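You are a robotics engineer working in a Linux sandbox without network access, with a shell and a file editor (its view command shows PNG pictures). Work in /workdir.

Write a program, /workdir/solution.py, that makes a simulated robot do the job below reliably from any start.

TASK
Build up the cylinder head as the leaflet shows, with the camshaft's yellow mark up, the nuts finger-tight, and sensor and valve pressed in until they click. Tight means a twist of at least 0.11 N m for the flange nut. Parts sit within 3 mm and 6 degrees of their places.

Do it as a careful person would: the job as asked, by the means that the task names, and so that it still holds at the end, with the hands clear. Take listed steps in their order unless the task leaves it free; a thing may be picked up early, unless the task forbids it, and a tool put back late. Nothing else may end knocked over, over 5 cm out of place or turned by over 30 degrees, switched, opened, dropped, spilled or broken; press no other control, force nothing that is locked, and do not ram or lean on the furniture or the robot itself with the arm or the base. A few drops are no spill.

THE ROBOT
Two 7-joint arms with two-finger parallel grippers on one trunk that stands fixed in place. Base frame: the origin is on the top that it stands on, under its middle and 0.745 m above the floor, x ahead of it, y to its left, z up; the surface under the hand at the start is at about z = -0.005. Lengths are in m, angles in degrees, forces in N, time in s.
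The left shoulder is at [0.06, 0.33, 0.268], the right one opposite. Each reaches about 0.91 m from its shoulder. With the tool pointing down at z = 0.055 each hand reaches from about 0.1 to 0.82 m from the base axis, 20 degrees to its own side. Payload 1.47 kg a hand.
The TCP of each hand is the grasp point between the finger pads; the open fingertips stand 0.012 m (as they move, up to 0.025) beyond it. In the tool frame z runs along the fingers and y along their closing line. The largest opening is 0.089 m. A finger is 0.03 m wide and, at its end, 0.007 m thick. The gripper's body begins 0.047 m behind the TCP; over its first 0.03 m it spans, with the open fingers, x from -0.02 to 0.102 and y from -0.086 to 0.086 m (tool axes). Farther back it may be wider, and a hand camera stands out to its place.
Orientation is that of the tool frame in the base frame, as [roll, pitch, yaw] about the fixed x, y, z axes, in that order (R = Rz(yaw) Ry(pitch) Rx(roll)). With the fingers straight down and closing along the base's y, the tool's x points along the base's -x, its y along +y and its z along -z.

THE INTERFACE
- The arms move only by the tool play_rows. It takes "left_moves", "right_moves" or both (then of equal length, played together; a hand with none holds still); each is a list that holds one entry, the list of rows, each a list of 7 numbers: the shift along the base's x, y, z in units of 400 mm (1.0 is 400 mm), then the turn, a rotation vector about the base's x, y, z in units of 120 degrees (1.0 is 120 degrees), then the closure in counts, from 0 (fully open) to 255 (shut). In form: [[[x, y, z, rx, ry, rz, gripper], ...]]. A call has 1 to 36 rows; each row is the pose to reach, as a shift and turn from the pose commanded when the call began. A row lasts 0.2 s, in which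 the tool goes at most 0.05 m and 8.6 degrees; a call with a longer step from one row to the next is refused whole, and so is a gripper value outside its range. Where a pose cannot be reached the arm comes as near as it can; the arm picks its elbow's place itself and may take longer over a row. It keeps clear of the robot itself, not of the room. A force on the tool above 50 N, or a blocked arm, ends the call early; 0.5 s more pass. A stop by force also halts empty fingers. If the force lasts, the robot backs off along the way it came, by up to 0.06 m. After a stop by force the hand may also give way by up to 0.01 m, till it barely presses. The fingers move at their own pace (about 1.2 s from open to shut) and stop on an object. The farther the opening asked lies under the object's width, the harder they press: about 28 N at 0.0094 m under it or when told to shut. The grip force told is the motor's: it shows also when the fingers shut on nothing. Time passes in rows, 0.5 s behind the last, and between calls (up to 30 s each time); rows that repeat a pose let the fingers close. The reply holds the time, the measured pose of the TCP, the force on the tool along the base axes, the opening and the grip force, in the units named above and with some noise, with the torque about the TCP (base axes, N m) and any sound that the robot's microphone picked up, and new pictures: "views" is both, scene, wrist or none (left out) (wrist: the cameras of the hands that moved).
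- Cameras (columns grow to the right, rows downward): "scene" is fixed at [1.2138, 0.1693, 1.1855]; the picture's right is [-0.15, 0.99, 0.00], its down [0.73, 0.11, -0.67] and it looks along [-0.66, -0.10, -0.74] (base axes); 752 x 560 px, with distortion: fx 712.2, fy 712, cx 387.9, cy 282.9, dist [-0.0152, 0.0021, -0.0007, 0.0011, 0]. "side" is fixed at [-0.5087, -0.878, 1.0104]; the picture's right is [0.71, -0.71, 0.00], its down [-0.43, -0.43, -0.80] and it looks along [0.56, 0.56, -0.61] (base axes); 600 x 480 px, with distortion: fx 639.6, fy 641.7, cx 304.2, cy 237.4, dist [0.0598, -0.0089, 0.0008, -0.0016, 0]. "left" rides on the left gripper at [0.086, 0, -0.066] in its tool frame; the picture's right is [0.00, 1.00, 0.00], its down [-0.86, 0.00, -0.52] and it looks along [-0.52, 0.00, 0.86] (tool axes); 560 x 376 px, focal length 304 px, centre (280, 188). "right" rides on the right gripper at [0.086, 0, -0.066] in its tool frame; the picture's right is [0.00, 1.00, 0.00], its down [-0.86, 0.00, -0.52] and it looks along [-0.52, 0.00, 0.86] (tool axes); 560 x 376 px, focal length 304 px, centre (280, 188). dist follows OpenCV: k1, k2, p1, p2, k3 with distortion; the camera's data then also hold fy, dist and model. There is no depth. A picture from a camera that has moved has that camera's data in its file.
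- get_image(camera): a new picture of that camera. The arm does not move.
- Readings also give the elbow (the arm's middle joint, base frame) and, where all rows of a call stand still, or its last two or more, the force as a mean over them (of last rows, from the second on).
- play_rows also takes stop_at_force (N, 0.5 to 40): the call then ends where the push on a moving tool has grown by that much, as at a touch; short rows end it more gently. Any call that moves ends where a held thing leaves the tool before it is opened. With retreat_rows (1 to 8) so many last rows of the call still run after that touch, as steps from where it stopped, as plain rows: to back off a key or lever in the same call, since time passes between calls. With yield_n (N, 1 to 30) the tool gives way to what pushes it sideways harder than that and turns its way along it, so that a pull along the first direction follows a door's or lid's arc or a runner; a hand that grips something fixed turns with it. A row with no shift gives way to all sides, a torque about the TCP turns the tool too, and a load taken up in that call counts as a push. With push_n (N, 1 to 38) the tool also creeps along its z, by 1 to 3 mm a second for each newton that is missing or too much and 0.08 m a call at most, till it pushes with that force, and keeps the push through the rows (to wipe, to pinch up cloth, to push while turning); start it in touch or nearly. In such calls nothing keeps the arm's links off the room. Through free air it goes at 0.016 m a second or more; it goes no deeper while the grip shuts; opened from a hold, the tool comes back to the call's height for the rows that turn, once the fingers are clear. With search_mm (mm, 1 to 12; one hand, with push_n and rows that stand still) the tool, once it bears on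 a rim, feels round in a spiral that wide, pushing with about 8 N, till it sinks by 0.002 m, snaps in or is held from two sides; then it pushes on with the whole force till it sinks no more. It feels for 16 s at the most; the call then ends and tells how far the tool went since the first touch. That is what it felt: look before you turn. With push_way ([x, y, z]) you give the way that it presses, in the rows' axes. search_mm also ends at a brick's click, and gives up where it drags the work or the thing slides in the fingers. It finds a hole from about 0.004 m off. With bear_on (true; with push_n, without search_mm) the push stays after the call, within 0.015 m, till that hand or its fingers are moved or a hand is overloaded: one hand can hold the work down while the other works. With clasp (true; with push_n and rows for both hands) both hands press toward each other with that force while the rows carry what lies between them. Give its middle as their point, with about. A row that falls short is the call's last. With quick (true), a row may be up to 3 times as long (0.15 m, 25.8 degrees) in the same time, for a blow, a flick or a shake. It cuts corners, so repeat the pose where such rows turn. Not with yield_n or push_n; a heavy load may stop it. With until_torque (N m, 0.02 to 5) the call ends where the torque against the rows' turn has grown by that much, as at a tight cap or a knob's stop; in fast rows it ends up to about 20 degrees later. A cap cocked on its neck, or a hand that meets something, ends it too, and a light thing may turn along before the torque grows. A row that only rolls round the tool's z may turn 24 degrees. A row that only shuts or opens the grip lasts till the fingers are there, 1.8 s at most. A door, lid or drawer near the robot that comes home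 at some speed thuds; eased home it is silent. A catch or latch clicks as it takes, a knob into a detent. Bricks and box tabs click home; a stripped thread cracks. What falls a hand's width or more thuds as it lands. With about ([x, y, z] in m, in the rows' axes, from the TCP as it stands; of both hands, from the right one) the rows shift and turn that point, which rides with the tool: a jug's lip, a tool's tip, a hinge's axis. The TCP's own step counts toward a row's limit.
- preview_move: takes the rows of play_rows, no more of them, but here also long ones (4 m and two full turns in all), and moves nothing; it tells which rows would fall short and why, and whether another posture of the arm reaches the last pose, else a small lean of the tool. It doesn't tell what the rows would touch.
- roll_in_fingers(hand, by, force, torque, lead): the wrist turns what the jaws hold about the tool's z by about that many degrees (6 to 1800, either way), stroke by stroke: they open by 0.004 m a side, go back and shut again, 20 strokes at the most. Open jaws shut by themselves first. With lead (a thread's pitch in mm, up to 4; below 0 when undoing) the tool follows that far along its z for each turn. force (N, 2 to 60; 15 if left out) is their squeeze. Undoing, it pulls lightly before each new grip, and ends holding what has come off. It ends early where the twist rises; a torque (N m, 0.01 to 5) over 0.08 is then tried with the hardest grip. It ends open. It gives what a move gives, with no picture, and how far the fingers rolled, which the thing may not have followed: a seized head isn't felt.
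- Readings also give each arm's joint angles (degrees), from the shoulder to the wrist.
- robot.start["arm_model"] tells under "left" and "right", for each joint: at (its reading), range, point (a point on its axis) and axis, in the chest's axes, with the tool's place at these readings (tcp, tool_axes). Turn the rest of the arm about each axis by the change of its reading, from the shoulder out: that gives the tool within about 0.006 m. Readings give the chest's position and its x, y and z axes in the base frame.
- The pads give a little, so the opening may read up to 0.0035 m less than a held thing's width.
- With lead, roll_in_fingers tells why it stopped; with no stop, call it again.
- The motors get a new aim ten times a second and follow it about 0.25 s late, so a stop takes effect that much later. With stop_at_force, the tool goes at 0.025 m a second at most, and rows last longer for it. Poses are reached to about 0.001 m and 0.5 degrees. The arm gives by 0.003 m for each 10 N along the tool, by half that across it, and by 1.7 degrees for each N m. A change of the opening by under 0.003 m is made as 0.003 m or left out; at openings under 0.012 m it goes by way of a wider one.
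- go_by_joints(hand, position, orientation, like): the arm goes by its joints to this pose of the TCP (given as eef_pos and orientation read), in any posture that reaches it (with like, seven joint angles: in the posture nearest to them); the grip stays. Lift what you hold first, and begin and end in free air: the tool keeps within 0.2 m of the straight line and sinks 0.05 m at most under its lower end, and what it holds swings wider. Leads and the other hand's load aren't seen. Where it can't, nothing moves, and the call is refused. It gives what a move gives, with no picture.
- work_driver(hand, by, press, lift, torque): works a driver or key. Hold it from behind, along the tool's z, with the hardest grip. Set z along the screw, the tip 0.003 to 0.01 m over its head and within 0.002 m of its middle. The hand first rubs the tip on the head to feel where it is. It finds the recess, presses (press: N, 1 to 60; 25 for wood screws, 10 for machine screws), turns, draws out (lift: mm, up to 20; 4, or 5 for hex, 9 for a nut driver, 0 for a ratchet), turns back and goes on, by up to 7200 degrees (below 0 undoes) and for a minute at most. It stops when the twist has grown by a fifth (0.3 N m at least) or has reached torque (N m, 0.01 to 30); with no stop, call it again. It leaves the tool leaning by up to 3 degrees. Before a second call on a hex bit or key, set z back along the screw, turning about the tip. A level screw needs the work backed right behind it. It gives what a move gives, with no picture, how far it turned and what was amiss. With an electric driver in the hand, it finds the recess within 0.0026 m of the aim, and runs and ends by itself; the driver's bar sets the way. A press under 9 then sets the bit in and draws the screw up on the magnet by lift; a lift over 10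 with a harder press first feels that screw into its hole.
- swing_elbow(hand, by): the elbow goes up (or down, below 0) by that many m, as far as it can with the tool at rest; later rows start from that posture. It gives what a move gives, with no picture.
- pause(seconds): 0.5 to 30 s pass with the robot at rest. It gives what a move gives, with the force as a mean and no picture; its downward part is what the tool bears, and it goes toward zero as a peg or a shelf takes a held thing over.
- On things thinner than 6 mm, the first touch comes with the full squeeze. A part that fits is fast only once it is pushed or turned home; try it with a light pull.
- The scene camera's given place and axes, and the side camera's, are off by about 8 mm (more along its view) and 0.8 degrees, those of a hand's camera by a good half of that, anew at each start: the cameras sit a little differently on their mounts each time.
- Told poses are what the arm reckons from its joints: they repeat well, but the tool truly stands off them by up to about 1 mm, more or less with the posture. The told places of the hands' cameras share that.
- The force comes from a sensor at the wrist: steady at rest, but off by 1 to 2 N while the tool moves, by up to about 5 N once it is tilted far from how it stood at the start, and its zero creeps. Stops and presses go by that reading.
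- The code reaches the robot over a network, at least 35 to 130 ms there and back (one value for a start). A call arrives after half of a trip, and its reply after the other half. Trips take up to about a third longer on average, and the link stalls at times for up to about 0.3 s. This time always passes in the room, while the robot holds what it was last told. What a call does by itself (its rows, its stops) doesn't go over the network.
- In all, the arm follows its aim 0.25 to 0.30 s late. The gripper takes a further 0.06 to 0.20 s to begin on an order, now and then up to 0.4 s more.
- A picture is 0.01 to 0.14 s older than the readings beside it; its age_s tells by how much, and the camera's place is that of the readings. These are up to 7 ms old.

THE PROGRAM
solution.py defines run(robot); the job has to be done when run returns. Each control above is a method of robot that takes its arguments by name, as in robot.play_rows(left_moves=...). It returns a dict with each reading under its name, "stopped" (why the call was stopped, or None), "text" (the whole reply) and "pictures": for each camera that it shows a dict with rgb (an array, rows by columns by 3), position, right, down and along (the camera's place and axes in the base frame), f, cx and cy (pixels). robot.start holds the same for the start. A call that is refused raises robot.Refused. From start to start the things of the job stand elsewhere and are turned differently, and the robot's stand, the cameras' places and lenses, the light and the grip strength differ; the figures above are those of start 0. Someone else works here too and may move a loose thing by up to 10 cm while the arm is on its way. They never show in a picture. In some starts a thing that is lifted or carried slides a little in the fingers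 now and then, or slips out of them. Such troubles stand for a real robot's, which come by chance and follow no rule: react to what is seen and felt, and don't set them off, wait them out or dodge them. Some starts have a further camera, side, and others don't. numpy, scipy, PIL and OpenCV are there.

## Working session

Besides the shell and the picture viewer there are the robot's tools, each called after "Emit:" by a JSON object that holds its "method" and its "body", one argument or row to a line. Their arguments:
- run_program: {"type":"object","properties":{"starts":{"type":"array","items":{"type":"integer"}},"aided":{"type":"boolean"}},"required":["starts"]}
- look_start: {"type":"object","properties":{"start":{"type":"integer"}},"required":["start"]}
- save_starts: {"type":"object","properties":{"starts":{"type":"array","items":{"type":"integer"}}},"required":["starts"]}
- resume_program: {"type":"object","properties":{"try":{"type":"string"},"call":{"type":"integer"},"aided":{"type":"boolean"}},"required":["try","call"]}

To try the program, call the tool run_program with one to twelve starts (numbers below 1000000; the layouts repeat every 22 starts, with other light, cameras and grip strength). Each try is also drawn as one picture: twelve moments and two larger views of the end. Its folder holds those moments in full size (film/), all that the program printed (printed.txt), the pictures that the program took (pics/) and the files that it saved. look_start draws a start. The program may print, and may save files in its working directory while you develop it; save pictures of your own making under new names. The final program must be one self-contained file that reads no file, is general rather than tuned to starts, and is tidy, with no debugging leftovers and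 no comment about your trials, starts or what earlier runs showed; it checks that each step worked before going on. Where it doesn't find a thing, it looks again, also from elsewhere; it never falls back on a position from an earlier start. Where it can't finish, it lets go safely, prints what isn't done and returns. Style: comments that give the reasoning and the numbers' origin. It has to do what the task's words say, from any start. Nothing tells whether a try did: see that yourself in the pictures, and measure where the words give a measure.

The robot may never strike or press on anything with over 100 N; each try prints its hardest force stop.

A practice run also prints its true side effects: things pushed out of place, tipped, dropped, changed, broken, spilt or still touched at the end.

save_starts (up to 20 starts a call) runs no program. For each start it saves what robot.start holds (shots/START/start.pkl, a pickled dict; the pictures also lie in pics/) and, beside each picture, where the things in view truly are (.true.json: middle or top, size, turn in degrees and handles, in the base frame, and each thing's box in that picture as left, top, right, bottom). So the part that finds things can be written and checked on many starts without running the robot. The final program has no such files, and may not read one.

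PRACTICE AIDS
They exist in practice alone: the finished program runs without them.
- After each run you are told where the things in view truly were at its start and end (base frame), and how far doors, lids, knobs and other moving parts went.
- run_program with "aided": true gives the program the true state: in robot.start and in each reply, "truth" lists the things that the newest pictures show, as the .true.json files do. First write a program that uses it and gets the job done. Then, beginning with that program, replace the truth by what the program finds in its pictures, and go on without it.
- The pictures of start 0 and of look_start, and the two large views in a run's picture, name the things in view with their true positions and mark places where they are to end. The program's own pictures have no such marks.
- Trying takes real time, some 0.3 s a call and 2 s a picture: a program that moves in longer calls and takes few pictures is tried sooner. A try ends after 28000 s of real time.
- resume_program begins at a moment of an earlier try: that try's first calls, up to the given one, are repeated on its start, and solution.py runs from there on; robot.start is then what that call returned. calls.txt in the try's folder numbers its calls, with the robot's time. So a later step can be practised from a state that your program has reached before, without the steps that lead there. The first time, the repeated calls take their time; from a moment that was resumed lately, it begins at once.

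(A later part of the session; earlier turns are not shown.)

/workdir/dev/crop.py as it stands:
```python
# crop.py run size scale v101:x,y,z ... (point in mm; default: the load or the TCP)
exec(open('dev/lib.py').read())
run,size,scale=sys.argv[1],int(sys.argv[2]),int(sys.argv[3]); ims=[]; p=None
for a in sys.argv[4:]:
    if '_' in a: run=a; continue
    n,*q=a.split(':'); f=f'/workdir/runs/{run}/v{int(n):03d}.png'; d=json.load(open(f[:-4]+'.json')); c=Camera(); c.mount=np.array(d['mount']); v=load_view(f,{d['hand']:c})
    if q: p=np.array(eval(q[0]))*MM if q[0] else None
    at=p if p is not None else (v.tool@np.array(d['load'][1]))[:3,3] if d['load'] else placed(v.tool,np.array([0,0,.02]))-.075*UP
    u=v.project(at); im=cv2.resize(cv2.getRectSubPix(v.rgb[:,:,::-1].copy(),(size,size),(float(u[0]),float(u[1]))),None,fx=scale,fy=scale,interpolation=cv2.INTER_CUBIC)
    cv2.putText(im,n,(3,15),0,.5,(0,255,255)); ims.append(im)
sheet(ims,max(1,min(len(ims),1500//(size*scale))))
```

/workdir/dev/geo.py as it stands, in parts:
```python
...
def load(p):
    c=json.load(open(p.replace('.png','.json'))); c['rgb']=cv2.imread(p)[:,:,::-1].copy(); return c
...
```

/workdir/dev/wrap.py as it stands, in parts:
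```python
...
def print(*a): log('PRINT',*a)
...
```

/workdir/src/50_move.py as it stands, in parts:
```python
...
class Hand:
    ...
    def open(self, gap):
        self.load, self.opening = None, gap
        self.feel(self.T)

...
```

```bash
cd /workdir; grep -v 'OTHER POSTURE\|STATE\|   gap\|stop_at_force' runs/034_start18/log.txt | cut -c1-190 | head -175
```

```text
[12 c4] survey 
[143 c77] missing {} odd []
[143 c77] install inlet tappet [402.9, -79.1, 104.3]
[143 c77] pick inlet tappet [332.9, 346.4, 6.3] left yaw -135 lean 0 w 30.0 open 42.0
[183 c84]    recognise inlet tappet v032 share 0.60 moved [-0.1, -0.3, 0.0] 0.0 deg 
[192 c91]    play_rows {} z 74.0 F [0.5, 0.5, 0.2] stopped in row 4 (left hand): the held thing left the tool; the comman
[192 c91] PRINT Setback: the inlet tappet slipped out of the fingers.
[192 c91] search [332.8, 346.0, 46.3]
[208 c102] missing {} odd []
[208 c102] install inlet tappet [402.9, -79.1, 104.3]
[208 c102] pick inlet tappet [395.0, 349.1, 6.3] left yaw -30 lean 0 w 30.0 open 42.0
[218 c107]    recognise inlet tappet v037 share 0.63 moved [-0.1, 0.4, 0.0] 0.0 deg 
[228 c115]    fit inlet tappet ['v038'] share 0.84 px 385 moved [-0.3, 0.5, -1.6] 0.6 deg
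[234 c120]    fit inlet tappet ['v039'] share 0.53 px 379 moved [2.0, -2.8, 2.1] 1.5 deg
[243 c126]    play_rows {'push_n': 7, 'search_mm': 4} z 132.3 F [0.2, 0.4, 0.9] stopped in row 1 (left hand): it sank and bears again, or is held from
[243 c126]    brought yaw -89 lean 0 off [-0.5, 0.6, 0.3] J [47.0, 18.0, 4.0, 111.0, -1.0, 51.0, -38.0]
[249 c132] install inlet tappet [401.9, -43.1, 104.3]
[249 c132] pick inlet tappet [514.9, 118.6, 6.3] left yaw 15 lean 0 w 30.0 open 42.0
[258 c138]    recognise inlet tappet v040 share 0.66 moved [-0.3, -0.2, 0.0] 0.0 deg 
[268 c146]    fit inlet tappet ['v041'] share 0.74 px 387 moved [-0.9, -0.3, 0.3] 2.0 deg
[274 c151]    fit inlet tappet ['v042'] share 0.60 px 384 moved [-0.9, 0.4, 0.7] 1.1 deg
[282 c156]    brought yaw -74 lean 0 off [-0.0, -0.3, -0.2] J [48.0, 14.0, -0.0, 117.0, -0.0, 50.0, -26.0]
[288 c162] install inlet tappet [398.6, 86.9, 104.3]
[288 c162] pick inlet tappet [394.0, 290.1, 6.3] left yaw -150 lean 0 w 30.0 open 42.0
[297 c168]    recognise inlet tappet v043 share 0.63 moved [-0.9, -0.7, 0.0] 0.0 deg 
[307 c176]    fit inlet tappet ['v044'] share 0.57 px 399 moved [2.5, 1.5, -4.5] 0.3 deg
[315 c181]    fit inlet tappet ['v045'] share 0.64 px 377 moved [-0.1, 0.1, -1.6] 0.5 deg
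[340 c187]    brought yaw -89 lean 0 off [-0.3, -1.7, 0.4] J [30.0, -2.0, 6.0, 136.0, -1.0, 46.0, -52.0]
[346 c193] install inlet tappet [397.7, 122.8, 104.3]
[346 c193] pick inlet tappet [194.0, 408.0, 6.3] left yaw 16 lean -32 w 29.8 open 41.8
[367 c199]    recognise inlet tappet v046 share 0.61 moved [-0.1, 0.3, 0.0] 0.0 deg 
[377 c207]    fit inlet tappet ['v047'] share 0.55 px 329 moved [-3.3, -1.1, -0.6] 0.9 deg
[377 c207] lay_down [472.8, 523.0, 24.4] yaw 46 lean -32
[389 c216] pick inlet tappet [470.0, 520.0, 6.3] left yaw 30 lean 0 w 30.0 open 42.0
[395 c221]    recognise inlet tappet v048 share 0.64 moved [-0.4, -0.1, 0.0] 0.0 deg 
[405 c229]    fit inlet tappet ['v049'] share 0.76 px 373 moved [-0.6, -0.2, -0.9] 1.4 deg
[411 c232]    fit inlet tappet ['v050'] share 0.73 px 383 moved [-0.4, 0.2, -0.6] 0.4 deg
[418 c237]    brought yaw -74 lean 0 off [0.2, 0.1, 0.4] J [30.0, -6.0, 1.0, 140.0, 1.0, 45.0, -43.0]
[424 c243] install exhaust tappet [403.8, -115.1, 104.3]
[424 c243] pick exhaust tappet [581.4, 420.5, 6.3] left yaw 135 lean 0 w 26.0 open 38.0
[439 c249]    recognise exhaust tappet v051 share 0.71 moved [0.0, -0.4, 0.0] 0.0 deg 
[449 c257]    fit exhaust tappet ['v052'] share 0.85 px 310 moved [1.6, -1.6, -2.4] 0.9 deg
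[454 c260]    go_by_joints {} z 252.1 F [3.6, 10.2, -0.3] stopped (left hand): the held thing left the tool; the commanded pose  heard: thud
[454 c260] PRINT Setback: the exhaust tappet slipped out of the fingers.
[454 c260] search [580.6, 164.5, 224.3]
[471 c271] missing {} odd []
[471 c271] install exhaust tappet [403.8, -115.1, 104.3]
[471 c271] pick exhaust tappet [239.4, 296.9, 6.3] right yaw 120 lean 0 w 26.0 open 38.0
[494 c281]    recognise exhaust tappet v057 share 0.71 moved [0.6, 0.1, 0.0] 0.0 deg 
[503 c289]    fit exhaust tappet ['v058'] share 0.79 px 272 moved [0.7, -1.1, -1.3] 1.1 deg
[510 c292]    fit exhaust tappet ['v059'] share 0.89 px 275 moved [0.0, 1.4, -0.5] 0.8 deg
[535 c298]    brought yaw -89 lean 0 off [-0.5, -0.7, 0.3] J [33.0, -4.0, -1.0, 139.0, -1.0, 45.0, 123.0]
[541 c303] install exhaust tappet [401.0, -8.1, 104.3]
[541 c303] pick exhaust tappet [360.0, 282.0, 6.3] left yaw -0 lean 0 w 26.0 open 38.0
[560 c314]    recognise exhaust tappet v060 share 0.68 moved [0.3, -0.4, 0.0] 0.0 deg 
[570 c322]    fit exhaust tappet ['v061'] share 0.82 px 313 moved [-2.3, -0.4, -1.3] 1.4 deg
[576 c327]    fit exhaust tappet ['v062'] share 0.76 px 314 moved [0.1, 2.0, -1.7] 1.3 deg
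[584 c332]    brought yaw -89 lean 0 off [-0.2, -0.2, -0.1] J [38.0, 9.0, 6.0, 123.0, -1.0, 48.0, -43.0]
[590 c337] install exhaust tappet [399.5, 51.9, 104.3]
[590 c337] pick exhaust tappet [534.4, 257.7, 6.3] left yaw 135 lean 0 w 26.0 open 38.0
[600 c344]    recognise exhaust tappet v063 share 0.74 moved [0.2, -0.2, 0.0] 0.0 deg 
[610 c352]    fit exhaust tappet ['v064'] share 0.78 px 312 moved [1.0, -0.8, -1.8] 1.1 deg
[613 c354]    fit exhaust tappet ['v065'] share 0.83 px 314 moved [-0.1, -1.0, -2.4] 0.9 deg
[622 c359]    brought yaw 91 lean 0 off [-0.0, -0.3, 0.1] J [41.0, 2.0, -2.0, 132.0, 0.0, 47.0, 130.0]
[627 c364] install exhaust tappet [396.8, 158.8, 104.3]
[627 c364] pick exhaust tappet [601.3, 177.4, 6.3] left yaw -165 lean 0 w 26.0 open 38.0
[638 c370]    recognise exhaust tappet v066 share 0.72 moved [-0.2, -0.7, 0.0] 0.0 deg 
[648 c378]    fit exhaust tappet ['v067'] share 0.79 px 306 moved [0.9, 0.2, -0.5] 1.4 deg
[653 c382]    fit exhaust tappet ['v068'] share 0.83 px 316 moved [0.5, 1.2, -0.6] 0.8 deg
[661 c387]    brought yaw -89 lean 0 off [0.2, 0.6, 2.1] J [24.0, -10.0, 3.0, 144.0, 0.0, 46.0, -62.0]
[667 c393] install camshaft [400.3, 21.9, 133.3]
[667 c393] pick camshaft [276.7, 28.3, 32.1] left yaw -94 lean -13 w 22.8 open 34.8
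[677 c399]    recognise camshaft v069 share 0.58 moved [-0.1, 1.0, -0.7] 0.6 deg mark -1.4
[688 c407]    fit camshaft ['v070'] share 0.80 px 6889 moved [0.0, 0.5, 0.1] 0.0 deg
[688 c407] lay_down [233.1, -319.5, 30.0] yaw 120 lean -14
[706 c417] pick camshaft [230.0, -320.0, 13.3] left yaw -60 lean 8 w 31.0 open 43.0
[716 c423]    recognise camshaft v071 share 0.65 moved [1.3, -0.8, -0.1] 3.0 deg mark -5.0
[727 c431]    fit camshaft ['v072'] share 0.51 px 1347 moved [0.1, 0.6, -1.1] 0.8 deg
[735 c436]    fit camshaft ['v073'] share 0.25 px 1359 moved [-0.8, -2.7, -0.2] 2.9 deg
[735 c436] PRINT Setback: the camshaft has shifted in the fingers.
[735 c436] install camshaft [400.3, 21.9, 133.3]
[735 c436] lay_down [253.6, -358.6, 27.4] yaw -60 lean 10
[752 c444] pick camshaft [230.0, -320.0, 13.3] right yaw -60 lean -10 w 31.0 open 43.0
[771 c455]    recognise camshaft v074 share 0.69 moved [0.9, 0.4, -1.0] 4.7 deg mark -9.9
[785 c466]    fit camshaft ['v075'] share 0.51 px 1610 moved [0.8, -0.2, 0.9] 0.1 deg
[793 c471]    fit camshaft ['v076'] share 0.25 px 1594 moved [0.5, 3.3, 2.4] 2.1 deg
[793 c471] PRINT Setback: the camshaft has shifted in the fingers.
[793 c471] install camshaft [400.3, 21.9, 133.3]
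[793 c471] lay_down [221.3, -521.4, 27.4] yaw 180 lean -10
[811 c479] pick camshaft [270.0, -520.0, 13.3] right yaw 180 lean -10 w 31.0 open 38.0
[815 c483]    recognise camshaft v077 share 0.69 moved [1.2, 0.5, -1.6] 1.6 deg mark -7.8
[829 c494]    fit camshaft ['v078'] share 0.54 px 1644 moved [-1.4, -1.0, 1.6] 0.3 deg
[838 c499]    fit camshaft ['v079'] share 0.58 px 1687 moved [-1.0, 1.3, 2.4] 0.6 deg
[848 c504]    brought yaw 92 lean -10 off [0.2, -0.9, -0.8] J [58.0, 21.0, -7.0, 102.0, -5.0, 65.0, -37.0]
[871 c516]    fit camshaft ['v080'] share 0.64 px 23978 moved [-0.1, 0.6, 0.0] 0.0 deg
[871 c516] install bearing cap [400.3, 21.9, 146.8]
[871 c516] pick bearing cap [325.6, -231.5, 6.3] right yaw -116 lean 0 w 18.0 open 30.0
[890 c524]    recognise bearing cap v081 share 0.80 moved [-0.2, -0.5, 0.0] 0.1 deg 
[900 c532]    fit bearing cap ['v082'] share 0.76 px 368 moved [0.0, -0.1, 0.2] 0.1 deg
[906 c535]    fit bearing cap ['v083'] share 0.71 px 369 moved [0.4, -0.6, 1.0] 0.2 deg
[914 c540]    brought yaw 1 lean 0 off [0.9, 0.4, 0.7] J [50.0, 7.0, -4.0, 118.0, 0.0, 55.0, 44.0]
[921 c546] install bearing cap [396.0, 188.8, 146.8]
[921 c546] pick bearing cap [535.5, 34.2, 6.3] right yaw -21 lean 0 w 18.0 open 30.0
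[930 c552]    recognise bearing cap v084 share 0.78 moved [0.0, 0.0, 0.0] 0.0 deg 
[939 c560]    fit bearing cap ['v085'] share 0.73 px 372 moved [1.6, -0.9, 1.9] 0.6 deg
[946 c563]    fit bearing cap ['v086'] share 0.71 px 370 moved [-0.7, 0.0, 1.1] 0.2 deg
[955 c568]    brought yaw -179 lean 0 off [0.5, 0.6, -0.4] J [53.0, 32.0, 6.0, 82.0, -3.0, 66.0, -122.0]
[961 c573] install bearing cap [404.6, -145.1, 146.8]
[961 c573] pick bearing cap [456.3, -223.7, 6.3] right yaw -134 lean 0 w 65.1 open 77.1
[978 c580]    recognise bearing cap v087 share 0.78 moved [-0.0, -0.4, 0.0] 0.3 deg 
[988 c588]    fit bearing cap ['v088'] share 0.32 px 655 moved [0.8, 2.7, -0.3] 3.6 deg
[988 c588] PRINT Setback: the bearing cap has shifted in the fingers.
[988 c588] install bearing cap [404.6, -145.1, 146.8]
[988 c588] lay_down [449.9, -230.6, 15.0] yaw -133 lean -0
[995 c594] pick bearing cap [456.1, -224.1, 6.3] right yaw -134 lean -5 w 65.1 open 77.1
[1008 c602]    recognise bearing cap v089 share 0.79 moved [1.2, 1.4, 0.0] 4.6 deg 
[1008 c602] PRINT Setback: the bearing cap lies otherwise than it seemed.
[1008 c602] install bearing cap [404.6, -145.1, 146.8]
[1008 c602] pick bearing cap [457.4, -222.7, 6.3] right yaw -58 lean 0 w 18.0 open 25.0
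[1018 c608]    recognise bearing cap v090 share 0.80 moved [0.2, -0.0, 0.0] 0.1 deg 
[1018 c608] PRINT Setback: the bearing cap lies otherwise than it seemed.
[1018 c608] install bearing cap [404.6, -145.1, 146.8]
[1018 c608] pick bearing cap [457.6, -222.7, 6.3] right yaw -59 lean 0 w 18.0 open 30.0
[1031 c616]    recognise bearing cap v091 share 0.80 moved [0.0, 0.0, 0.0] 0.0 deg 
[1040 c624]    fit bearing cap ['v092'] share 0.75 px 413 moved [-0.4, -0.2, 0.6] 0.3 deg
[1040 c624] lay_down [422.4, -244.7, 26.3] yaw 31 lean 0
[1049 c630] PRINT Setback: the bearing cap slipped out of the fingers.
[1049 c630] search [429.4, -240.0, 85.3]
[1062 c641] missing {} odd []
[1062 c641] install bearing cap [404.6, -145.1, 146.8]
[1062 c641] pick bearing cap [457.5, -277.5, 6.3] right yaw -138 lean 0 w 18.0 open 25.0
[1075 c646]    recognise bearing cap v097 share 0.75 moved [-0.2, -0.5, 0.0] 0.1 deg 
[1084 c654]    fit bearing cap ['v098'] share 0.65 px 313 moved [-0.2, -0.1, -0.1] 0.4 deg
[1095 c659]    fit bearing cap ['v099'] share 0.58 px 312 moved [0.1, -0.1, 0.3] 1.0 deg
[1108 c665]    play_rows {'push_n': 7, 'search_mm': 4} z 185.3 F [0.3, -0.3, -0.1] stopped in row 1 (right hand): it sank and bears again, or is held fro
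[1109 c667] PRINT Setback: the bearing cap did not go in.
[1109 c667] install bearing cap [404.6, -145.1, 146.8]
[1109 c667] lay_down [434.4, -236.0, 34.4] yaw 42 lean 0
[1124 c674] pick bearing cap [430.0, -240.0, 6.4] right yaw -138 lean 0 w 18.0 open 30.0
[1135 c682]    recognise bearing cap v100 share 0.76 moved [-0.1, -0.2, 0.0] 0.4 deg 
[1145 c690]    fit bearing cap ['v101'] share 0.72 px 370 moved [-0.6, -0.5, 1.0] 0.1 deg
[1155 c693]    fit bearing cap ['v102'] share 0.63 px 367 moved [-0.1, 0.3, 1.1] 0.3 deg
[1168 c699]    play_rows {'push_n': 7, 'search_mm': 4} z 185.1 F [0.1, -0.6, 0.0] stopped in row 1 (right hand): it sank and bears again, or is held fro
[1170 c701] PRINT Setback: the bearing cap did not go in.
[1170 c701] install bearing cap [404.6, -145.1, 146.8]
[1170 c701] lay_down [429.9, -240.2, 34.5] yaw -78 lean -0
[1185 c709] pick bearing cap [430.0, -240.0, 6.5] left yaw -78 lean 0 w 18.0 open 30.0
[1207 c719]    recognise bearing cap v103 share 0.70 moved [-0.4, -0.2, 0.0] 0.0 deg 
[1217 c727]    fit bearing cap ['v104'] share 0.65 px 408 moved [0.3, -0.4, 0.6] 0.2 deg
[1222 c730]    fit bearing cap ['v105'] share 0.56 px 409 moved [-0.1, -0.3, 0.4] 0.0 deg
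[1236 c736]    play_rows {'push_n': 7, 'search_mm': 4} z 185.8 F [0.7, 0.6, 0.8] stopped in row 1 (left hand): it sank and bears again, or is held from
[1238 c738] PRINT Setback: the bearing cap did not go in.
[1238 c738] install bearing cap [404.6, -145.1, 146.8]
[1238 c738] lay_down [589.9, 120.1, 34.4] yaw 12 lean 0
[1251 c746] pick bearing cap [590.0, 120.0, 6.4] left yaw 12 lean 0 w 18.0 open 30.0
[1256 c751]    recognise bearing cap v106 share 0.65 moved [0.6, 0.6, 0.0] 0.2 deg 
[1267 c758]    play_rows {} z 74.7 F [0.5, 0.6, 0.1] stopped in row 4 (left hand): the held thing left the tool; the comman
[1267 c758] PRINT Setback: the bearing cap slipped out of the fingers.
[1267 c758] search [590.4, 120.6, 46.7]
[1280 c769] missing {} odd []
[1280 c769] install bearing cap [404.6, -145.1, 146.8]
[1280 c769] pick bearing cap [596.7, 118.6, 6.3] left yaw 10 lean 0 w 18.0 open 25.0
[1291 c774]    recognise bearing cap v111 share 0.65 moved [-0.1, 0.5, 0.0] 0.3 deg 
[1300 c782]    fit bearing cap ['v112'] share 0.69 px 409 moved [0.3, 0.6, 0.9] 0.4 deg
[1305 c784]    go_by_joints {} z 272.7 F [-1.2, -0.3, -0.9] stopped (left hand): the held thing left the tool; the commanded pose  heard: thud
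[1305 c784] PRINT Setback: the bearing cap slipped out of the fingers.
[1305 c784] search [520.5, -27.0, 244.7]
[1333 c798] missing {} odd [('bearing cap', [490.8, -29.2, 2.3], np.float64(0.0))]
[1333 c798] install bearing cap [404.6, -145.1, 146.8]
[1333 c798] pick bearing cap [490.8, -29.2, 2.3] right yaw 1 lean -10 w 66.0 open 78.0
[1360 c807]    recognise bearing cap v117 share 0.75 moved [0.3, 0.5, 0.0] 0.1 deg 
[1370 c815]    fit bearing cap ['v118'] share 0.71 px 655 moved [0.5, -0.2, 0.4] 0.0 deg
[1370 c815] lay_down [428.1, -241.1, 17.2] yaw -149 lean -10
[1390 c825] pick bearing cap [430.0, -240.0, 2.3] right yaw -148 lean -15 w 66.0 open 78.0
[1407 c833]    recognise bearing cap v119 share 0.78 moved [-0.3, 0.2, 0.0] 0.4 deg 
```

```bash
cd /workdir; grep -v 'OTHER POSTURE\|STATE\|   gap\|stop_at_force' runs/034_start18/log.txt | cut -c1-170 | tail -n +176 | head -100; timeout 100 python dev/crop.py 034_start18 120 3 87:456,-224,6 97:457,-277,6 100:430,-240,6 106:590,120,6 111:597,119,6 117:491,-29,2 119:430,-240,2 88:
```

```text
[1417 c841]    fit bearing cap ['v120'] share 0.75 px 672 moved [0.0, 0.0, 0.0] 0.0 deg
[1417 c841] lay_down [430.5, -255.8, 28.2] yaw 92 lean 75
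[1421 c844]    refused go_by_joints it found no way there; nothing from [14.0, -3.0, -6.0, 157.0, 31.0, 25.0, 86.0] to [-28.0, 9.0, 4.0, 133.0, 60.0, 93.0, -146.0]
[1440 c852] pick bearing cap [430.0, -240.0, 9.3] right yaw -178 lean 0 w 18.0 open 30.0
[1447 c858]    recognise bearing cap v121 share 0.75 moved [-1.7, -0.0, 0.0] 0.0 deg 
[1457 c866]    fit bearing cap ['v122'] share 0.71 px 324 moved [-0.5, 0.4, -2.6] 0.5 deg
[1466 c871]    fit bearing cap ['v123'] share 0.63 px 323 moved [-0.3, 0.6, -2.2] 0.6 deg
[1475 c876]    brought yaw 1 lean 0 off [0.6, -0.1, 3.6] J [24.0, -10.0, 4.0, 137.0, 1.0, 54.0, 25.0]
[1481 c882] install flange nut [376.3, 21.3, 165.8]
[1481 c882] pick flange nut [182.6, -106.7, -0.7] right yaw 121 lean 0 w 13.0 open 25.0
[1488 c887]    recognise flange nut v124 share 0.70 moved [-0.7, 0.3, 0.0] 0.2 deg 
[1497 c895]    fit flange nut ['v125'] share 0.61 px 162 moved [0.4, -0.5, -2.3] 3.4 deg
[1501 c897]    fit flange nut ['v126'] share 0.61 px 160 moved [0.6, -0.2, -2.1] 3.7 deg
[1507 c901]    brought yaw -179 lean 0 off [-0.1, 0.0, 8.6] J [4.0, 3.0, 45.0, 120.0, -3.0, 58.0, -131.0]
[1559 c902]    roll_in_fingers {'by': 1000} z 192.9 F [-0.7, -1.1, -0.4] 
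[1628 c903]    roll_in_fingers {'by': 1000} z 189.6 F [-0.4, -1.2, -0.4] 
[1651 c904]    roll_in_fingers {'by': 1000} z 190.1 F [-0.5, -1.2, -0.4] the twist at the wrist rose to the torque asked for
[1654 c907] install flange nut [424.3, 22.5, 165.8]
[1654 c907] pick flange nut [331.5, -403.1, -0.7] right yaw 94 lean 0 w 13.0 open 25.0
[1662 c913]    recognise flange nut v127 share 0.78 moved [0.7, 0.1, 0.0] 4.1 deg 
[1672 c921]    fit flange nut ['v128'] share 0.60 px 158 moved [0.0, -2.0, -1.5] 3.4 deg
[1676 c924]    fit flange nut ['v129'] share 0.66 px 160 moved [0.7, -0.2, -0.1] 3.6 deg
[1682 c928]    brought yaw -179 lean 0 off [-0.4, -0.1, 7.8] J [36.0, 9.0, 8.0, 112.0, -1.0, 60.0, -136.0]
[1735 c929]    roll_in_fingers {'by': 1000} z 193.1 F [-0.3, -1.5, -0.3] 
[1794 c930]    roll_in_fingers {'by': 1000} z 189.6 F [-0.1, -1.5, -0.2] 
[1839 c931]    roll_in_fingers {'by': 1000} z 187.7 F [0.0, -1.4, -0.4] the twist at the wrist rose to the torque asked for
[1841 c934] install flange nut [372.0, 188.2, 165.8]
[1841 c934] pick flange nut [441.4, -437.8, -0.7] right yaw 132 lean 0 w 13.0 open 25.0
[1851 c940]    recognise flange nut v130 share 0.72 moved [0.2, 0.4, 0.0] 11.8 deg 
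[1861 c948]    fit flange nut ['v131'] share 0.65 px 167 moved [1.1, -0.5, -2.5] 0.8 deg
[1869 c951]    fit flange nut ['v132'] share 0.63 px 175 moved [-0.7, 0.1, -2.0] 1.9 deg
[1875 c955]    brought yaw 1 lean 0 off [-0.3, 0.3, 8.4] J [58.0, 28.0, 1.0, 85.0, -0.0, 67.0, 58.0]
[1936 c956]    roll_in_fingers {'by': 1000} z 192.8 F [-0.1, -1.5, -0.5] 
[1996 c957]    roll_in_fingers {'by': 1000} z 189.0 F [-0.1, -1.3, -0.5] 
[2039 c958]    roll_in_fingers {'by': 1000} z 187.9 F [-0.3, -1.5, -0.4] the twist at the wrist rose to the torque asked for
[2042 c961] install flange nut [420.0, 189.4, 165.8]
[2042 c961] pick flange nut [181.5, -143.7, -0.7] left yaw -73 lean 0 w 13.0 open 25.0
[2065 c972]    recognise flange nut v133 share 0.72 moved [-0.6, -0.5, 0.0] 25.2 deg 
[2076 c980]    fit flange nut ['v134'] share 0.55 px 186 moved [-0.6, 0.5, -2.5] 4.8 deg
[2082 c983]    fit flange nut ['v135'] share 0.59 px 184 moved [-2.0, 0.4, -2.7] 1.4 deg
[2088 c987]    brought yaw 1 lean 0 off [0.4, -0.0, 8.7] J [22.0, -14.0, -1.0, 137.0, -0.0, 57.0, 23.0]
[2150 c988]    roll_in_fingers {'by': 1000} z 191.7 F [-0.4, 0.8, -0.1] 
[2211 c989]    roll_in_fingers {'by': 1000} z 188.3 F [0.0, 0.9, 0.0] 
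[2251 c990]    roll_in_fingers {'by': 1000} z 187.9 F [-0.4, 0.5, 0.3] the twist at the wrist rose to the torque asked for
[2254 c993] install flange nut [380.6, -145.7, 165.8]
[2254 c993] pick flange nut [398.6, -308.1, -0.7] right yaw -128 lean 0 w 13.0 open 25.0
[2272 c1002]    recognise flange nut v136 share 0.77 moved [-0.4, -1.4, 0.0] 17.3 deg 
[2283 c1010]    fit flange nut ['v137'] share 0.69 px 165 moved [1.2, 0.7, -2.1] 2.5 deg
[2287 c1012]    fit flange nut ['v138'] share 0.58 px 175 moved [-0.5, 0.1, -0.2] 4.6 deg
[2293 c1016]    brought yaw 1 lean 0 off [0.2, -0.0, 8.3] J [28.0, -17.0, 2.0, 140.0, 1.0, 57.0, 28.0]
[2354 c1017]    roll_in_fingers {'by': 1000} z 192.0 F [-0.4, -1.4, 0.0] 
[2415 c1018]    roll_in_fingers {'by': 1000} z 187.7 F [-0.4, -1.3, 0.1] 
[2448 c1019]    roll_in_fingers {'by': 1000} z 187.1 F [-0.4, -1.2, 0.3] the twist at the wrist rose to the torque asked for
[2450 c1022] install flange nut [428.5, -144.5, 165.8]
[2450 c1022] pick flange nut [266.3, -167.0, -0.7] right yaw 174 lean 0 w 13.0 open 25.0
[2462 c1028]    recognise flange nut v139 share 0.72 moved [-0.4, -0.2, 0.0] 5.0 deg 
[2471 c1036]    fit flange nut ['v140'] share 0.59 px 170 moved [-0.1, -0.0, -1.3] 2.4 deg
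[2476 c1038]    go_by_joints {} z 217.2 F [0.4, -2.0, 1.1] stopped (right hand): the held thing left the tool; the commanded pose heard: thud
[2476 c1038] PRINT Setback: the flange nut slipped out of the fingers.
[2476 c1038] search [338.6, -91.5, 194.8]
[2489 c1049] missing {} odd []
[2489 c1049] install flange nut [428.5, -144.5, 165.8]
[2489 c1049] pick flange nut [323.6, -61.9, -0.7] left yaw -173 lean -12 w 13.0 open 25.0
[2522 c1060]    recognise flange nut v145 share 0.31 moved [1.0, 2.4, 0.0] 13.8 deg 
[2522 c1060] PRINT Setback: the flange nut is not where it was seen.
[2522 c1060] search [324.7, -59.5, -0.7]
[2551 c1076] missing {} odd [('flange nut', [323.2, -59.9, 0.8], np.float64(-0.2))]
[2551 c1076] install flange nut [428.5, -144.5, 165.8]
[2551 c1076] PRINT Setback: no flange nut can be gripped.
[2551 c1076] install flange nut [428.5, -144.5, 165.8]
[2551 c1076] PRINT Setback: no flange nut can be gripped.
[2551 c1076] install flange nut [428.5, -144.5, 165.8]
[2551 c1076] pick flange nut [323.2, -59.9, 0.8] left yaw -179 lean -18 w 17.9 open 29.9
[2592 c1087]    recognise flange nut v150 share 0.32 moved [-0.2, -0.7, 0.0] 5.5 deg 
[2592 c1087] PRINT Setback: the flange nut is not where it was seen.
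[2592 c1087] search [322.9, -60.6, 0.8]
[2622 c1103] missing {} odd [('flange nut', [323.9, -59.9, -0.7], np.float64(-1.0))]
[2622 c1103] install flange nut [428.5, -144.5, 165.8]
[2622 c1103] pick flange nut [323.9, -59.9, -0.7] right yaw -179 lean -17 w 16.9 open 28.9
[2643 c1109]    recognise flange nut v155 share 0.24 moved [2.0, -3.5, 0.0] 31.3 deg 
[2643 c1109] PRINT Setback: the flange nut is not where it was seen.
[2643 c1109] search [325.9, -63.4, -0.7]
[2660 c1120] missing {'flange nut': 1} odd []
[2660 c1120] install flange nut [428.5, -144.5, 165.8]
[2660 c1120] survey 
[2800 c1195] missing {} odd [('flange nut', [322.1, -60.8, -0.7], np.float64(-1.0))]
[2800 c1195] pick flange nut [322.1, -60.8, -0.7] left yaw 166 lean -15 w 16.8 open 28.8
[2842 c1201]    recognise flange nut v192 share 0.24 moved [0.4, 0.9, 0.0] 180.0 deg 
[2842 c1201] PRINT Setback: the flange nut is not where it was seen.
[2842 c1201] search [322.5, -59.9, -0.7]
[2871 c1217] missing {} odd [('flange nut', [322.6, -60.6, -0.7], np.float64(-1.0))]
[2871 c1217] install flange nut [428.5, -144.5, 165.8]
[2871 c1217] pick flange nut [322.6, -60.6, -0.7] right yaw -179 lean -11 w 16.8 open 28.8
[2894 c1223]    recognise flange nut v197 share 0.36 moved [1.6, 1.9, 0.0] 25.7 deg 
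[2894 c1223] PRINT Setback: the flange nut lies otherwise than it seemed.
[2894 c1223] install flange nut [428.5, -144.5, 165.8]
[2894 c1223] pick flange nut [324.2, -58.7, -0.7] right yaw -179 lean -11 w 16.8 open 23.8
[2907 c1227]    recognise flange nut v198 share 0.30 moved [-0.7, 0.3, 0.0] 14.0 deg 
[2907 c1227] PRINT Setback: the flange nut is not where it was seen.
[2907 c1227] search [323.5, -58.4, -0.7]
```

View /workdir/v/m.png

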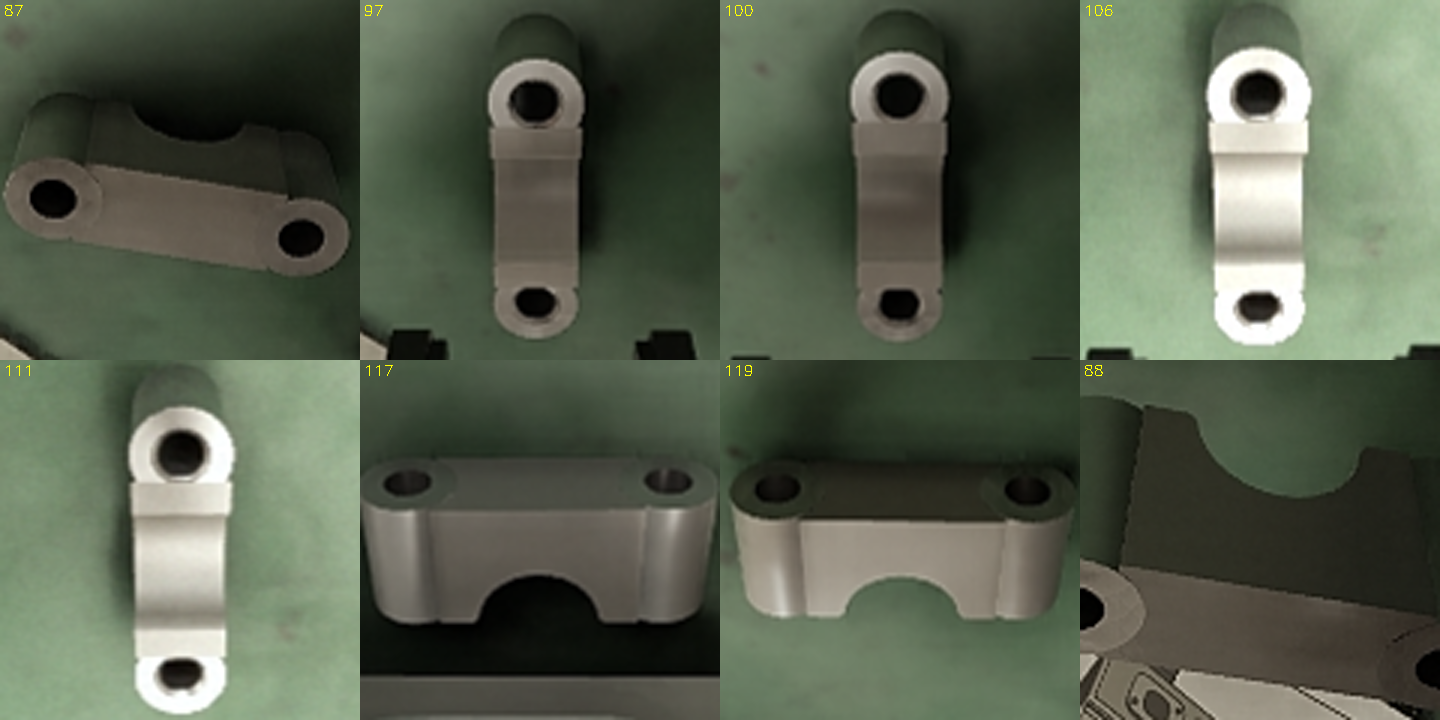

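```bash
cd /workdir; python - <<'E'
import json
for r,n in (('034_start18',97),('034_start18',117),('034_start18',145),('034_start9',101)):
    d=json.load(open(f'runs/{r}/v{n:03d}.json'))
    print(r,n)
    for t in d['truth']: print('  ',{k:v for k,v in t.items() if k not in('box',)})
E
cat dev/plan.py; cat dev/truth.py
```

```text
034_start18 97
   {'name': 'exhaust tappet', 'centre': [0.401, -0.008, 0.104], 'size': [0.026, 0.026, 0.026], 'yaw': -74.0, 'tilt': 0, 'foot_top_z': [0.091, 0.117]}
   {'name': 'inlet tappet', 'centre': [0.403, -0.079, 0.104], 'size': [0.03, 0.03, 0.026], 'yaw': -104.0, 'tilt': 0, 'foot_top_z': [0.091, 0.117]}
   {'name': 'inlet tappet', 'centre': [0.398, 0.087, 0.104], 'size': [0.03, 0.03, 0.026], 'yaw': -163.0, 'tilt': 180, 'foot_top_z': [0.091, 0.117]}
   {'name': 'exhaust tappet', 'centre': [0.399, 0.052, 0.104], 'size': [0.026, 0.026, 0.026], 'yaw': -10.0, 'tilt': 0, 'foot_top_z': [0.091, 0.117]}
   {'name': 'exhaust tappet', 'centre': [0.403, -0.115, 0.104], 'size': [0.026, 0.026, 0.026], 'yaw': -111.0, 'tilt': 0, 'foot_top_z': [0.091, 0.117]}
   {'name': 'inlet tappet', 'centre': [0.402, -0.043, 0.104], 'size': [0.03, 0.03, 0.026], 'yaw': -7.0, 'tilt': 0, 'foot_top_z': [0.091, 0.117]}
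   {'name': 'inlet tappet', 'centre': [0.398, 0.123, 0.104], 'size': [0.03, 0.03, 0.026], 'yaw': 6.0, 'tilt': 0, 'foot_top_z': [0.091, 0.117]}
   {'name': 'exhaust tappet', 'centre': [0.397, 0.159, 0.104], 'size': [0.026, 0.026, 0.026], 'yaw': -32.0, 'tilt': 0, 'foot_top_z': [0.091, 0.117]}
   {'name': 'camshaft', 'centre': [0.4, 0.031, 0.133], 'size': [0.383, 0.053, 0.054], 'yaw': -89.0, 'tilt': 1, 'foot_top_z': [0.106, 0.16]}
   {'name': 'bearing cap', 'centre': [0.396, 0.189, 0.147], 'size': [0.018, 0.066, 0.026], 'yaw': 91.0, 'tilt': 0, 'foot_top_z': [0.134, 0.16]}
   {'name': 'bearing cap', 'centre': [0.4, 0.022, 0.147], 'size': [0.018, 0.066, 0.026], 'yaw': 92.0, 'tilt': 0, 'foot_top_z': [0.134, 0.16]}
   {'name': 'bearing cap', 'centre': [0.458, -0.278, 0.006], 'size': [0.018, 0.066, 0.026], 'yaw': -48.0, 'tilt': 180, 'foot_top_z': [-0.007, 0.019]}
   {'name': 'flange nut', 'centre': [0.266, -0.167, -0.001], 'size': [0.017, 0.017, 0.012], 'yaw': -159.0, 'tilt': 0, 'foot_top_z': [-0.007, 0.005]}
   {'name': 'flange nut', 'centre': [0.181, -0.144, -0.001], 'size': [0.017, 0.017, 0.012], 'yaw': -78.0, 'tilt': 0, 'foot_top_z': [-0.007, 0.005]}
   {'name': 'flange nut', 'centre': [0.442, -0.437, -0.001], 'size': [0.017, 0.017, 0.012], 'yaw': -69.0, 'tilt': 0, 'foot_top_z': [-0.007, 0.005]}
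   {'name': 'flange nut', 'centre': [0.182, -0.107, -0.001], 'size': [0.017, 0.017, 0.012], 'yaw': -28.0, 'tilt': 0, 'foot_top_z': [-0.007, 0.005]}
034_start18 117
   {'name': 'exhaust tappet', 'centre': [0.401, -0.008, 0.104], 'size': [0.026, 0.026, 0.026], 'yaw': -74.0, 'tilt': 0, 'foot_top_z': [0.091, 0.117]}
   {'name': 'inlet tappet', 'centre': [0.403, -0.079, 0.104], 'size': [0.03, 0.03, 0.026], 'yaw': -104.0, 'tilt': 0, 'foot_top_z': [0.091, 0.117]}
   {'name': 'inlet tappet', 'centre': [0.398, 0.087, 0.104], 'size': [0.03, 0.03, 0.026], 'yaw': -163.0, 'tilt': 180, 'foot_top_z': [0.091, 0.117]}
   {'name': 'exhaust tappet', 'centre': [0.399, 0.052, 0.104], 'size': [0.026, 0.026, 0.026], 'yaw': -10.0, 'tilt': 0, 'foot_top_z': [0.091, 0.117]}
   {'name': 'exhaust tappet', 'centre': [0.403, -0.115, 0.104], 'size': [0.026, 0.026, 0.026], 'yaw': -111.0, 'tilt': 0, 'foot_top_z': [0.091, 0.117]}
   {'name': 'inlet tappet', 'centre': [0.402, -0.043, 0.104], 'size': [0.03, 0.03, 0.026], 'yaw': -7.0, 'tilt': 0, 'foot_top_z': [0.091, 0.117]}
   {'name': 'inlet tappet', 'centre': [0.398, 0.123, 0.104], 'size': [0.03, 0.03, 0.026], 'yaw': 6.0, 'tilt': 0, 'foot_top_z': [0.091, 0.117]}
   {'name': 'exhaust tappet', 'centre': [0.397, 0.159, 0.104], 'size': [0.026, 0.026, 0.026], 'yaw': -32.0, 'tilt': 0, 'foot_top_z': [0.091, 0.117]}
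   {'name': 'camshaft', 'centre': [0.4, 0.031, 0.133], 'size': [0.383, 0.053, 0.054], 'yaw': -89.0, 'tilt': 0, 'foot_top_z': [0.106, 0.16]}
   {'name': 'bearing cap', 'centre': [0.396, 0.189, 0.147], 'size': [0.018, 0.066, 0.026], 'yaw': 91.0, 'tilt': 0, 'foot_top_z': [0.134, 0.16]}
   {'name': 'bearing cap', 'centre': [0.4, 0.022, 0.147], 'size': [0.018, 0.066, 0.026], 'yaw': 91.0, 'tilt': 0, 'foot_top_z': [0.134, 0.16]}
   {'name': 'bearing cap', 'centre': [0.491, -0.029, 0.002], 'size': [0.018, 0.066, 0.026], 'yaw': -178.0, 'tilt': 90, 'foot_top_z': [-0.007, 0.011]}
   {'name': 'flange nut', 'centre': [0.266, -0.167, -0.001], 'size': [0.017, 0.017, 0.012], 'yaw': -159.0, 'tilt': 0, 'foot_top_z': [-0.007, 0.005]}
   {'name': 'flange nut', 'centre': [0.181, -0.144, -0.001], 'size': [0.017, 0.017, 0.012], 'yaw': -78.0, 'tilt': 0, 'foot_top_z': [-0.007, 0.005]}
   {'name': 'flange nut', 'centre': [0.442, -0.437, -0.001], 'size': [0.017, 0.017, 0.012], 'yaw': -69.0, 'tilt': 0, 'foot_top_z': [-0.007, 0.005]}
   {'name': 'flange nut', 'centre': [0.182, -0.107, -0.001], 'size': [0.017, 0.017, 0.012], 'yaw': -28.0, 'tilt': 0, 'foot_top_z': [-0.007, 0.005]}
034_start18 145
   {'name': 'exhaust tappet', 'centre': [0.401, -0.008, 0.104], 'size': [0.026, 0.026, 0.026], 'yaw': -74.0, 'tilt': 0, 'foot_top_z': [0.091, 0.117]}
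   {'name': 'inlet tappet', 'centre': [0.403, -0.079, 0.104], 'size': [0.03, 0.03, 0.026], 'yaw': -104.0, 'tilt': 0, 'foot_top_z': [0.091, 0.117]}
   {'name': 'inlet tappet', 'centre': [0.398, 0.087, 0.104], 'size': [0.03, 0.03, 0.026], 'yaw': -163.0, 'tilt': 180, 'foot_top_z': [0.091, 0.117]}
   {'name': 'exhaust tappet', 'centre': [0.399, 0.052, 0.104], 'size': [0.026, 0.026, 0.026], 'yaw': -10.0, 'tilt': 0, 'foot_top_z': [0.091, 0.117]}
   {'name': 'exhaust tappet', 'centre': [0.403, -0.115, 0.104], 'size': [0.026, 0.026, 0.026], 'yaw': -111.0, 'tilt': 0, 'foot_top_z': [0.091, 0.117]}
   {'name': 'inlet tappet', 'centre': [0.402, -0.043, 0.104], 'size': [0.03, 0.03, 0.026], 'yaw': -7.0, 'tilt': 0, 'foot_top_z': [0.091, 0.117]}
   {'name': 'inlet tappet', 'centre': [0.398, 0.123, 0.104], 'size': [0.03, 0.03, 0.026], 'yaw': 6.0, 'tilt': 0, 'foot_top_z': [0.091, 0.117]}
   {'name': 'exhaust tappet', 'centre': [0.397, 0.159, 0.104], 'size': [0.026, 0.026, 0.026], 'yaw': -32.0, 'tilt': 0, 'foot_top_z': [0.091, 0.117]}
   {'name': 'camshaft', 'centre': [0.4, 0.031, 0.133], 'size': [0.383, 0.053, 0.054], 'yaw': -89.0, 'tilt': 0, 'foot_top_z': [0.106, 0.16]}
   {'name': 'bearing cap', 'centre': [0.396, 0.189, 0.147], 'size': [0.018, 0.066, 0.026], 'yaw': 91.0, 'tilt': 0, 'foot_top_z': [0.134, 0.16]}
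   {'name': 'bearing cap', 'centre': [0.4, 0.022, 0.147], 'size': [0.018, 0.066, 0.026], 'yaw': 91.0, 'tilt': 0, 'foot_top_z': [0.134, 0.16]}
   {'name': 'bearing cap', 'centre': [0.404, -0.145, 0.147], 'size': [0.018, 0.066, 0.026], 'yaw': -89.0, 'tilt': 0, 'foot_top_z': [0.134, 0.16]}
   {'name': 'flange nut', 'centre': [0.323, -0.061, 0.0], 'size': [0.017, 0.017, 0.012], 'yaw': 138.0, 'tilt': 95, 'foot_top_z': [-0.011, 0.012]}
   {'name': 'flange nut', 'centre': [0.42, 0.189, 0.166], 'size': [0.017, 0.017, 0.012], 'yaw': -39.0, 'tilt': 0, 'foot_top_z': [0.16, 0.172]}
   {'name': 'flange nut', 'centre': [0.372, 0.188, 0.166], 'size': [0.017, 0.017, 0.012], 'yaw': 149.0, 'tilt': 0, 'foot_top_z': [0.16, 0.172]}
   {'name': 'flange nut', 'centre': [0.376, 0.021, 0.166], 'size': [0.017, 0.017, 0.012], 'yaw': 30.0, 'tilt': 0, 'foot_top_z': [0.16, 0.172]}
034_start9 101
   {'name': 'exhaust tappet', 'centre': [0.384, 0.22, 0.111], 'size': [0.026, 0.026, 0.026], 'yaw': -32.0, 'tilt': 0, 'foot_top_z': [0.098, 0.124]}
   {'name': 'inlet tappet', 'centre': [0.383, 0.184, 0.111], 'size': [0.03, 0.03, 0.026], 'yaw': 34.0, 'tilt': 0, 'foot_top_z': [0.098, 0.124]}
   {'name': 'inlet tappet', 'centre': [0.382, 0.148, 0.111], 'size': [0.03, 0.03, 0.026], 'yaw': 21.0, 'tilt': 0, 'foot_top_z': [0.098, 0.124]}
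   {'name': 'exhaust tappet', 'centre': [0.376, -0.054, 0.111], 'size': [0.026, 0.026, 0.026], 'yaw': -56.0, 'tilt': 0, 'foot_top_z': [0.098, 0.124]}
   {'name': 'exhaust tappet', 'centre': [0.381, 0.113, 0.111], 'size': [0.026, 0.026, 0.026], 'yaw': 170.0, 'tilt': 0, 'foot_top_z': [0.098, 0.124]}
   {'name': 'inlet tappet', 'centre': [0.378, 0.018, 0.111], 'size': [0.03, 0.03, 0.026], 'yaw': 174.0, 'tilt': 0, 'foot_top_z': [0.098, 0.124]}
   {'name': 'inlet tappet', 'centre': [0.377, -0.018, 0.111], 'size': [0.03, 0.03, 0.026], 'yaw': 32.0, 'tilt': 0, 'foot_top_z': [0.098, 0.124]}
   {'name': 'exhaust tappet', 'centre': [0.379, 0.053, 0.111], 'size': [0.026, 0.026, 0.026], 'yaw': 14.0, 'tilt': 0, 'foot_top_z': [0.098, 0.124]}
   {'name': 'camshaft', 'centre': [0.38, 0.091, 0.14], 'size': [0.383, 0.053, 0.054], 'yaw': -92.0, 'tilt': 0, 'foot_top_z': [0.113, 0.167]}
   {'name': 'bearing cap', 'centre': [0.384, 0.25, 0.154], 'size': [0.018, 0.066, 0.026], 'yaw': 88.0, 'tilt': 0, 'foot_top_z': [0.141, 0.167]}
   {'name': 'bearing cap', 'centre': [0.376, -0.084, 0.154], 'size': [0.018, 0.066, 0.026], 'yaw': 88.0, 'tilt': 0, 'foot_top_z': [0.141, 0.167]}
   {'name': 'bearing cap', 'centre': [0.38, 0.084, 0.154], 'size': [0.018, 0.066, 0.026], 'yaw': 88.0, 'tilt': 0, 'foot_top_z': [0.141, 0.167]}
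   {'name': 'flange nut', 'centre': [0.361, 0.251, 0.173], 'size': [0.017, 0.017, 0.012], 'yaw': 146.0, 'tilt': 0, 'foot_top_z': [0.167, 0.179]}
   {'name': 'flange nut', 'centre': [0.409, 0.249, 0.173], 'size': [0.017, 0.017, 0.012], 'yaw': 18.0, 'tilt': 0, 'foot_top_z': [0.167, 0.179]}
   {'name': 'flange nut', 'centre': [0.356, 0.084, 0.173], 'size': [0.017, 0.017, 0.012], 'yaw': -93.0, 'tilt': 0, 'foot_top_z': [0.167, 0.179]}
   {'name': 'flange nut', 'centre': [0.404, 0.083, 0.173], 'size': [0.017, 0.017, 0.012], 'yaw': -102.0, 'tilt': 0, 'foot_top_z': [0.167, 0.179]}
exec(open('dev/lib.py').read()); exec(open('dev/mock.py').read())
KINDS={k.name:k for k in(INLET,EXHAUST,CAP,NUT,SENSOR,VALVE,CAMSHAFT)}
class M2(Mock):
    width=0
    def play_rows(s,views=None,stop_at_force=None,push_n=None,search_mm=None,push_way=None,**k):
        r=Mock.play_rows(s,**k); h='left' if 'left_moves' in k else 'right'
        if r[h+'_finger_gap']<s.width: r[h+'_finger_gap']=s.width; s.held=True
        elif getattr(s,'held',0): s.width=0; s.held=False
        r['text']='heard: snap'; r['stopped']=None; return r
    def roll_in_fingers(s,hand,**k):
        s.r=dict(s.r); s.r['text']='rose to the torque'; s.r[hand+'_finger_gap']=.021; s.width=0; s.held=False; return s.r
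def restore(s):
    st=pickle.load(open(f'dev/st/{s}.pkl','rb')); job=Job(M2(s)); job.head=Thing(HEAD,st['head'])
    job.clutter,job.bench,job.tall=st['clutter'],st['bench'],st['tall']
    job.loose=[Thing(KINDS[n],T) for n,T in st['loose']]; job.seats=[Thing(KINDS[n],T) for n,T in st['seats']]
    job.map_room()
    for h in job.hands: job.park(h)
    return job
def ypr(T):
    z=T[:3,2]; return f'yaw {heading(np.cross(-UP,T[:3,1])*-1):.0f} lean {np.degrees(np.arccos(min(1,-z[2])))*np.sign(-T[2,0]+1e-6):.0f}'
real_fit=fit; Hand.look=lambda s:None
fit=lambda *a,**k:(1,100); Job.square_up=lambda *a:0; Job.check_camshaft=lambda *a:0; Job.tighten=lambda s,h,T:s.let_go(h,.02)
_pick,_lay,_bring=Job.pick,Job.lay_down,Job.bring
VERB=len(sys.argv)==2
def pick(s,part,hand,g):
    s.map_room(part); c=s.crowding(g)
    if VERB or c>60: print('  pick',part.shape.name,part.at.round(3),hand.side,ypr(g.T),'open+',round((g.opening-g.width)*1e3),'crowd',round(c))
    o=Hand.open
    def op(h,gap):
        if gap==0 and h is hand and length(h.T[:3,3]-g.T[:3,3])<.01: h.robot.width=g.width
        o(h,gap)
    Hand.open=op
    try:_pick(s,part,hand,g)
    finally: Hand.open=o
def lay(s,hand,T): print('  LAY',hand.load.shape.name,T[:3,3].round(3),ypr(T)); _lay(s,hand,T)
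def bring(s,seat,hand):
    T=_bring(s,seat,hand)
    if VERB: print('  into',ypr(T),'crowd',round(s.crowding(Option(T,hand.gap+.007))),hand.joints.round(),'cpu',round(time.process_time()))
    return T
Job.pick,Job.lay_down,Job.bring=pick,lay,bring
if __name__=='__main__':
  for s in map(int,sys.argv[1:]):
    t=time.process_time(); job=restore(s); print('layout',s)
    def nosurvey(): raise Failed('survey')
    job.survey=nosurvey
    for seat in job.seats:
        try: job.install(seat)
        except Failed as e:
            if 'boss' not in str(e): print('  FAILED',seat.shape.name,seat.at.round(3),e)
            for h in job.hands: h.open(.05)
            if seat not in job.fitted: job.fitted.append(seat)
    c=Counter(job.hands[0].robot.calls); print('  cpu',round(time.process_time()-t),dict(c),flush=True)
def load_state(path):
    st=pickle.load(open('/workdir/runs/'+path,'rb')); n=int(re.search(r'start(\d+)',path)[1])
    job=Job(M2(n%22)); job.head=Thing(HEAD,st['head']); job.clutter,job.bench,job.tall=st['clutter'],st['bench'],st['tall']
    job.loose=[Thing(KINDS[n],T) for n,T in st['loose']]; job.seats=[Thing(KINDS[n],T) for n,T in st['seats']]; job.fitted=[job.seats[k] for k in st['fitted']]
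    for h,c in zip(job.hands,st['cams']): h.camera.__dict__.update(c)
    job.map_room()
    for h in job.hands: job.park(h)
    return job
def run_views(run,last=None):
    job=load_state(run+'/state00.pkl'); cams={h.side:h.camera for h in job.hands}
    for f in sorted(glob.glob(f'/workdir/runs/{run}/v*.png')):
        d=json.load(open(f[:-4]+'.json'))
        if last is None or d['stack'][-1] in last:
            v=load_view(f,cams); v.d=d; yield job,v
import json,glob
def truth(s):
    seen={}
    for f in glob.glob(f'/workdir/shots/{s}/pics/*.true.json'):
        for t in json.load(open(f))['things']: seen[(t['name'],tuple(t['centre']))]=t
    return [seen[k] for k in sorted(seen)]
```

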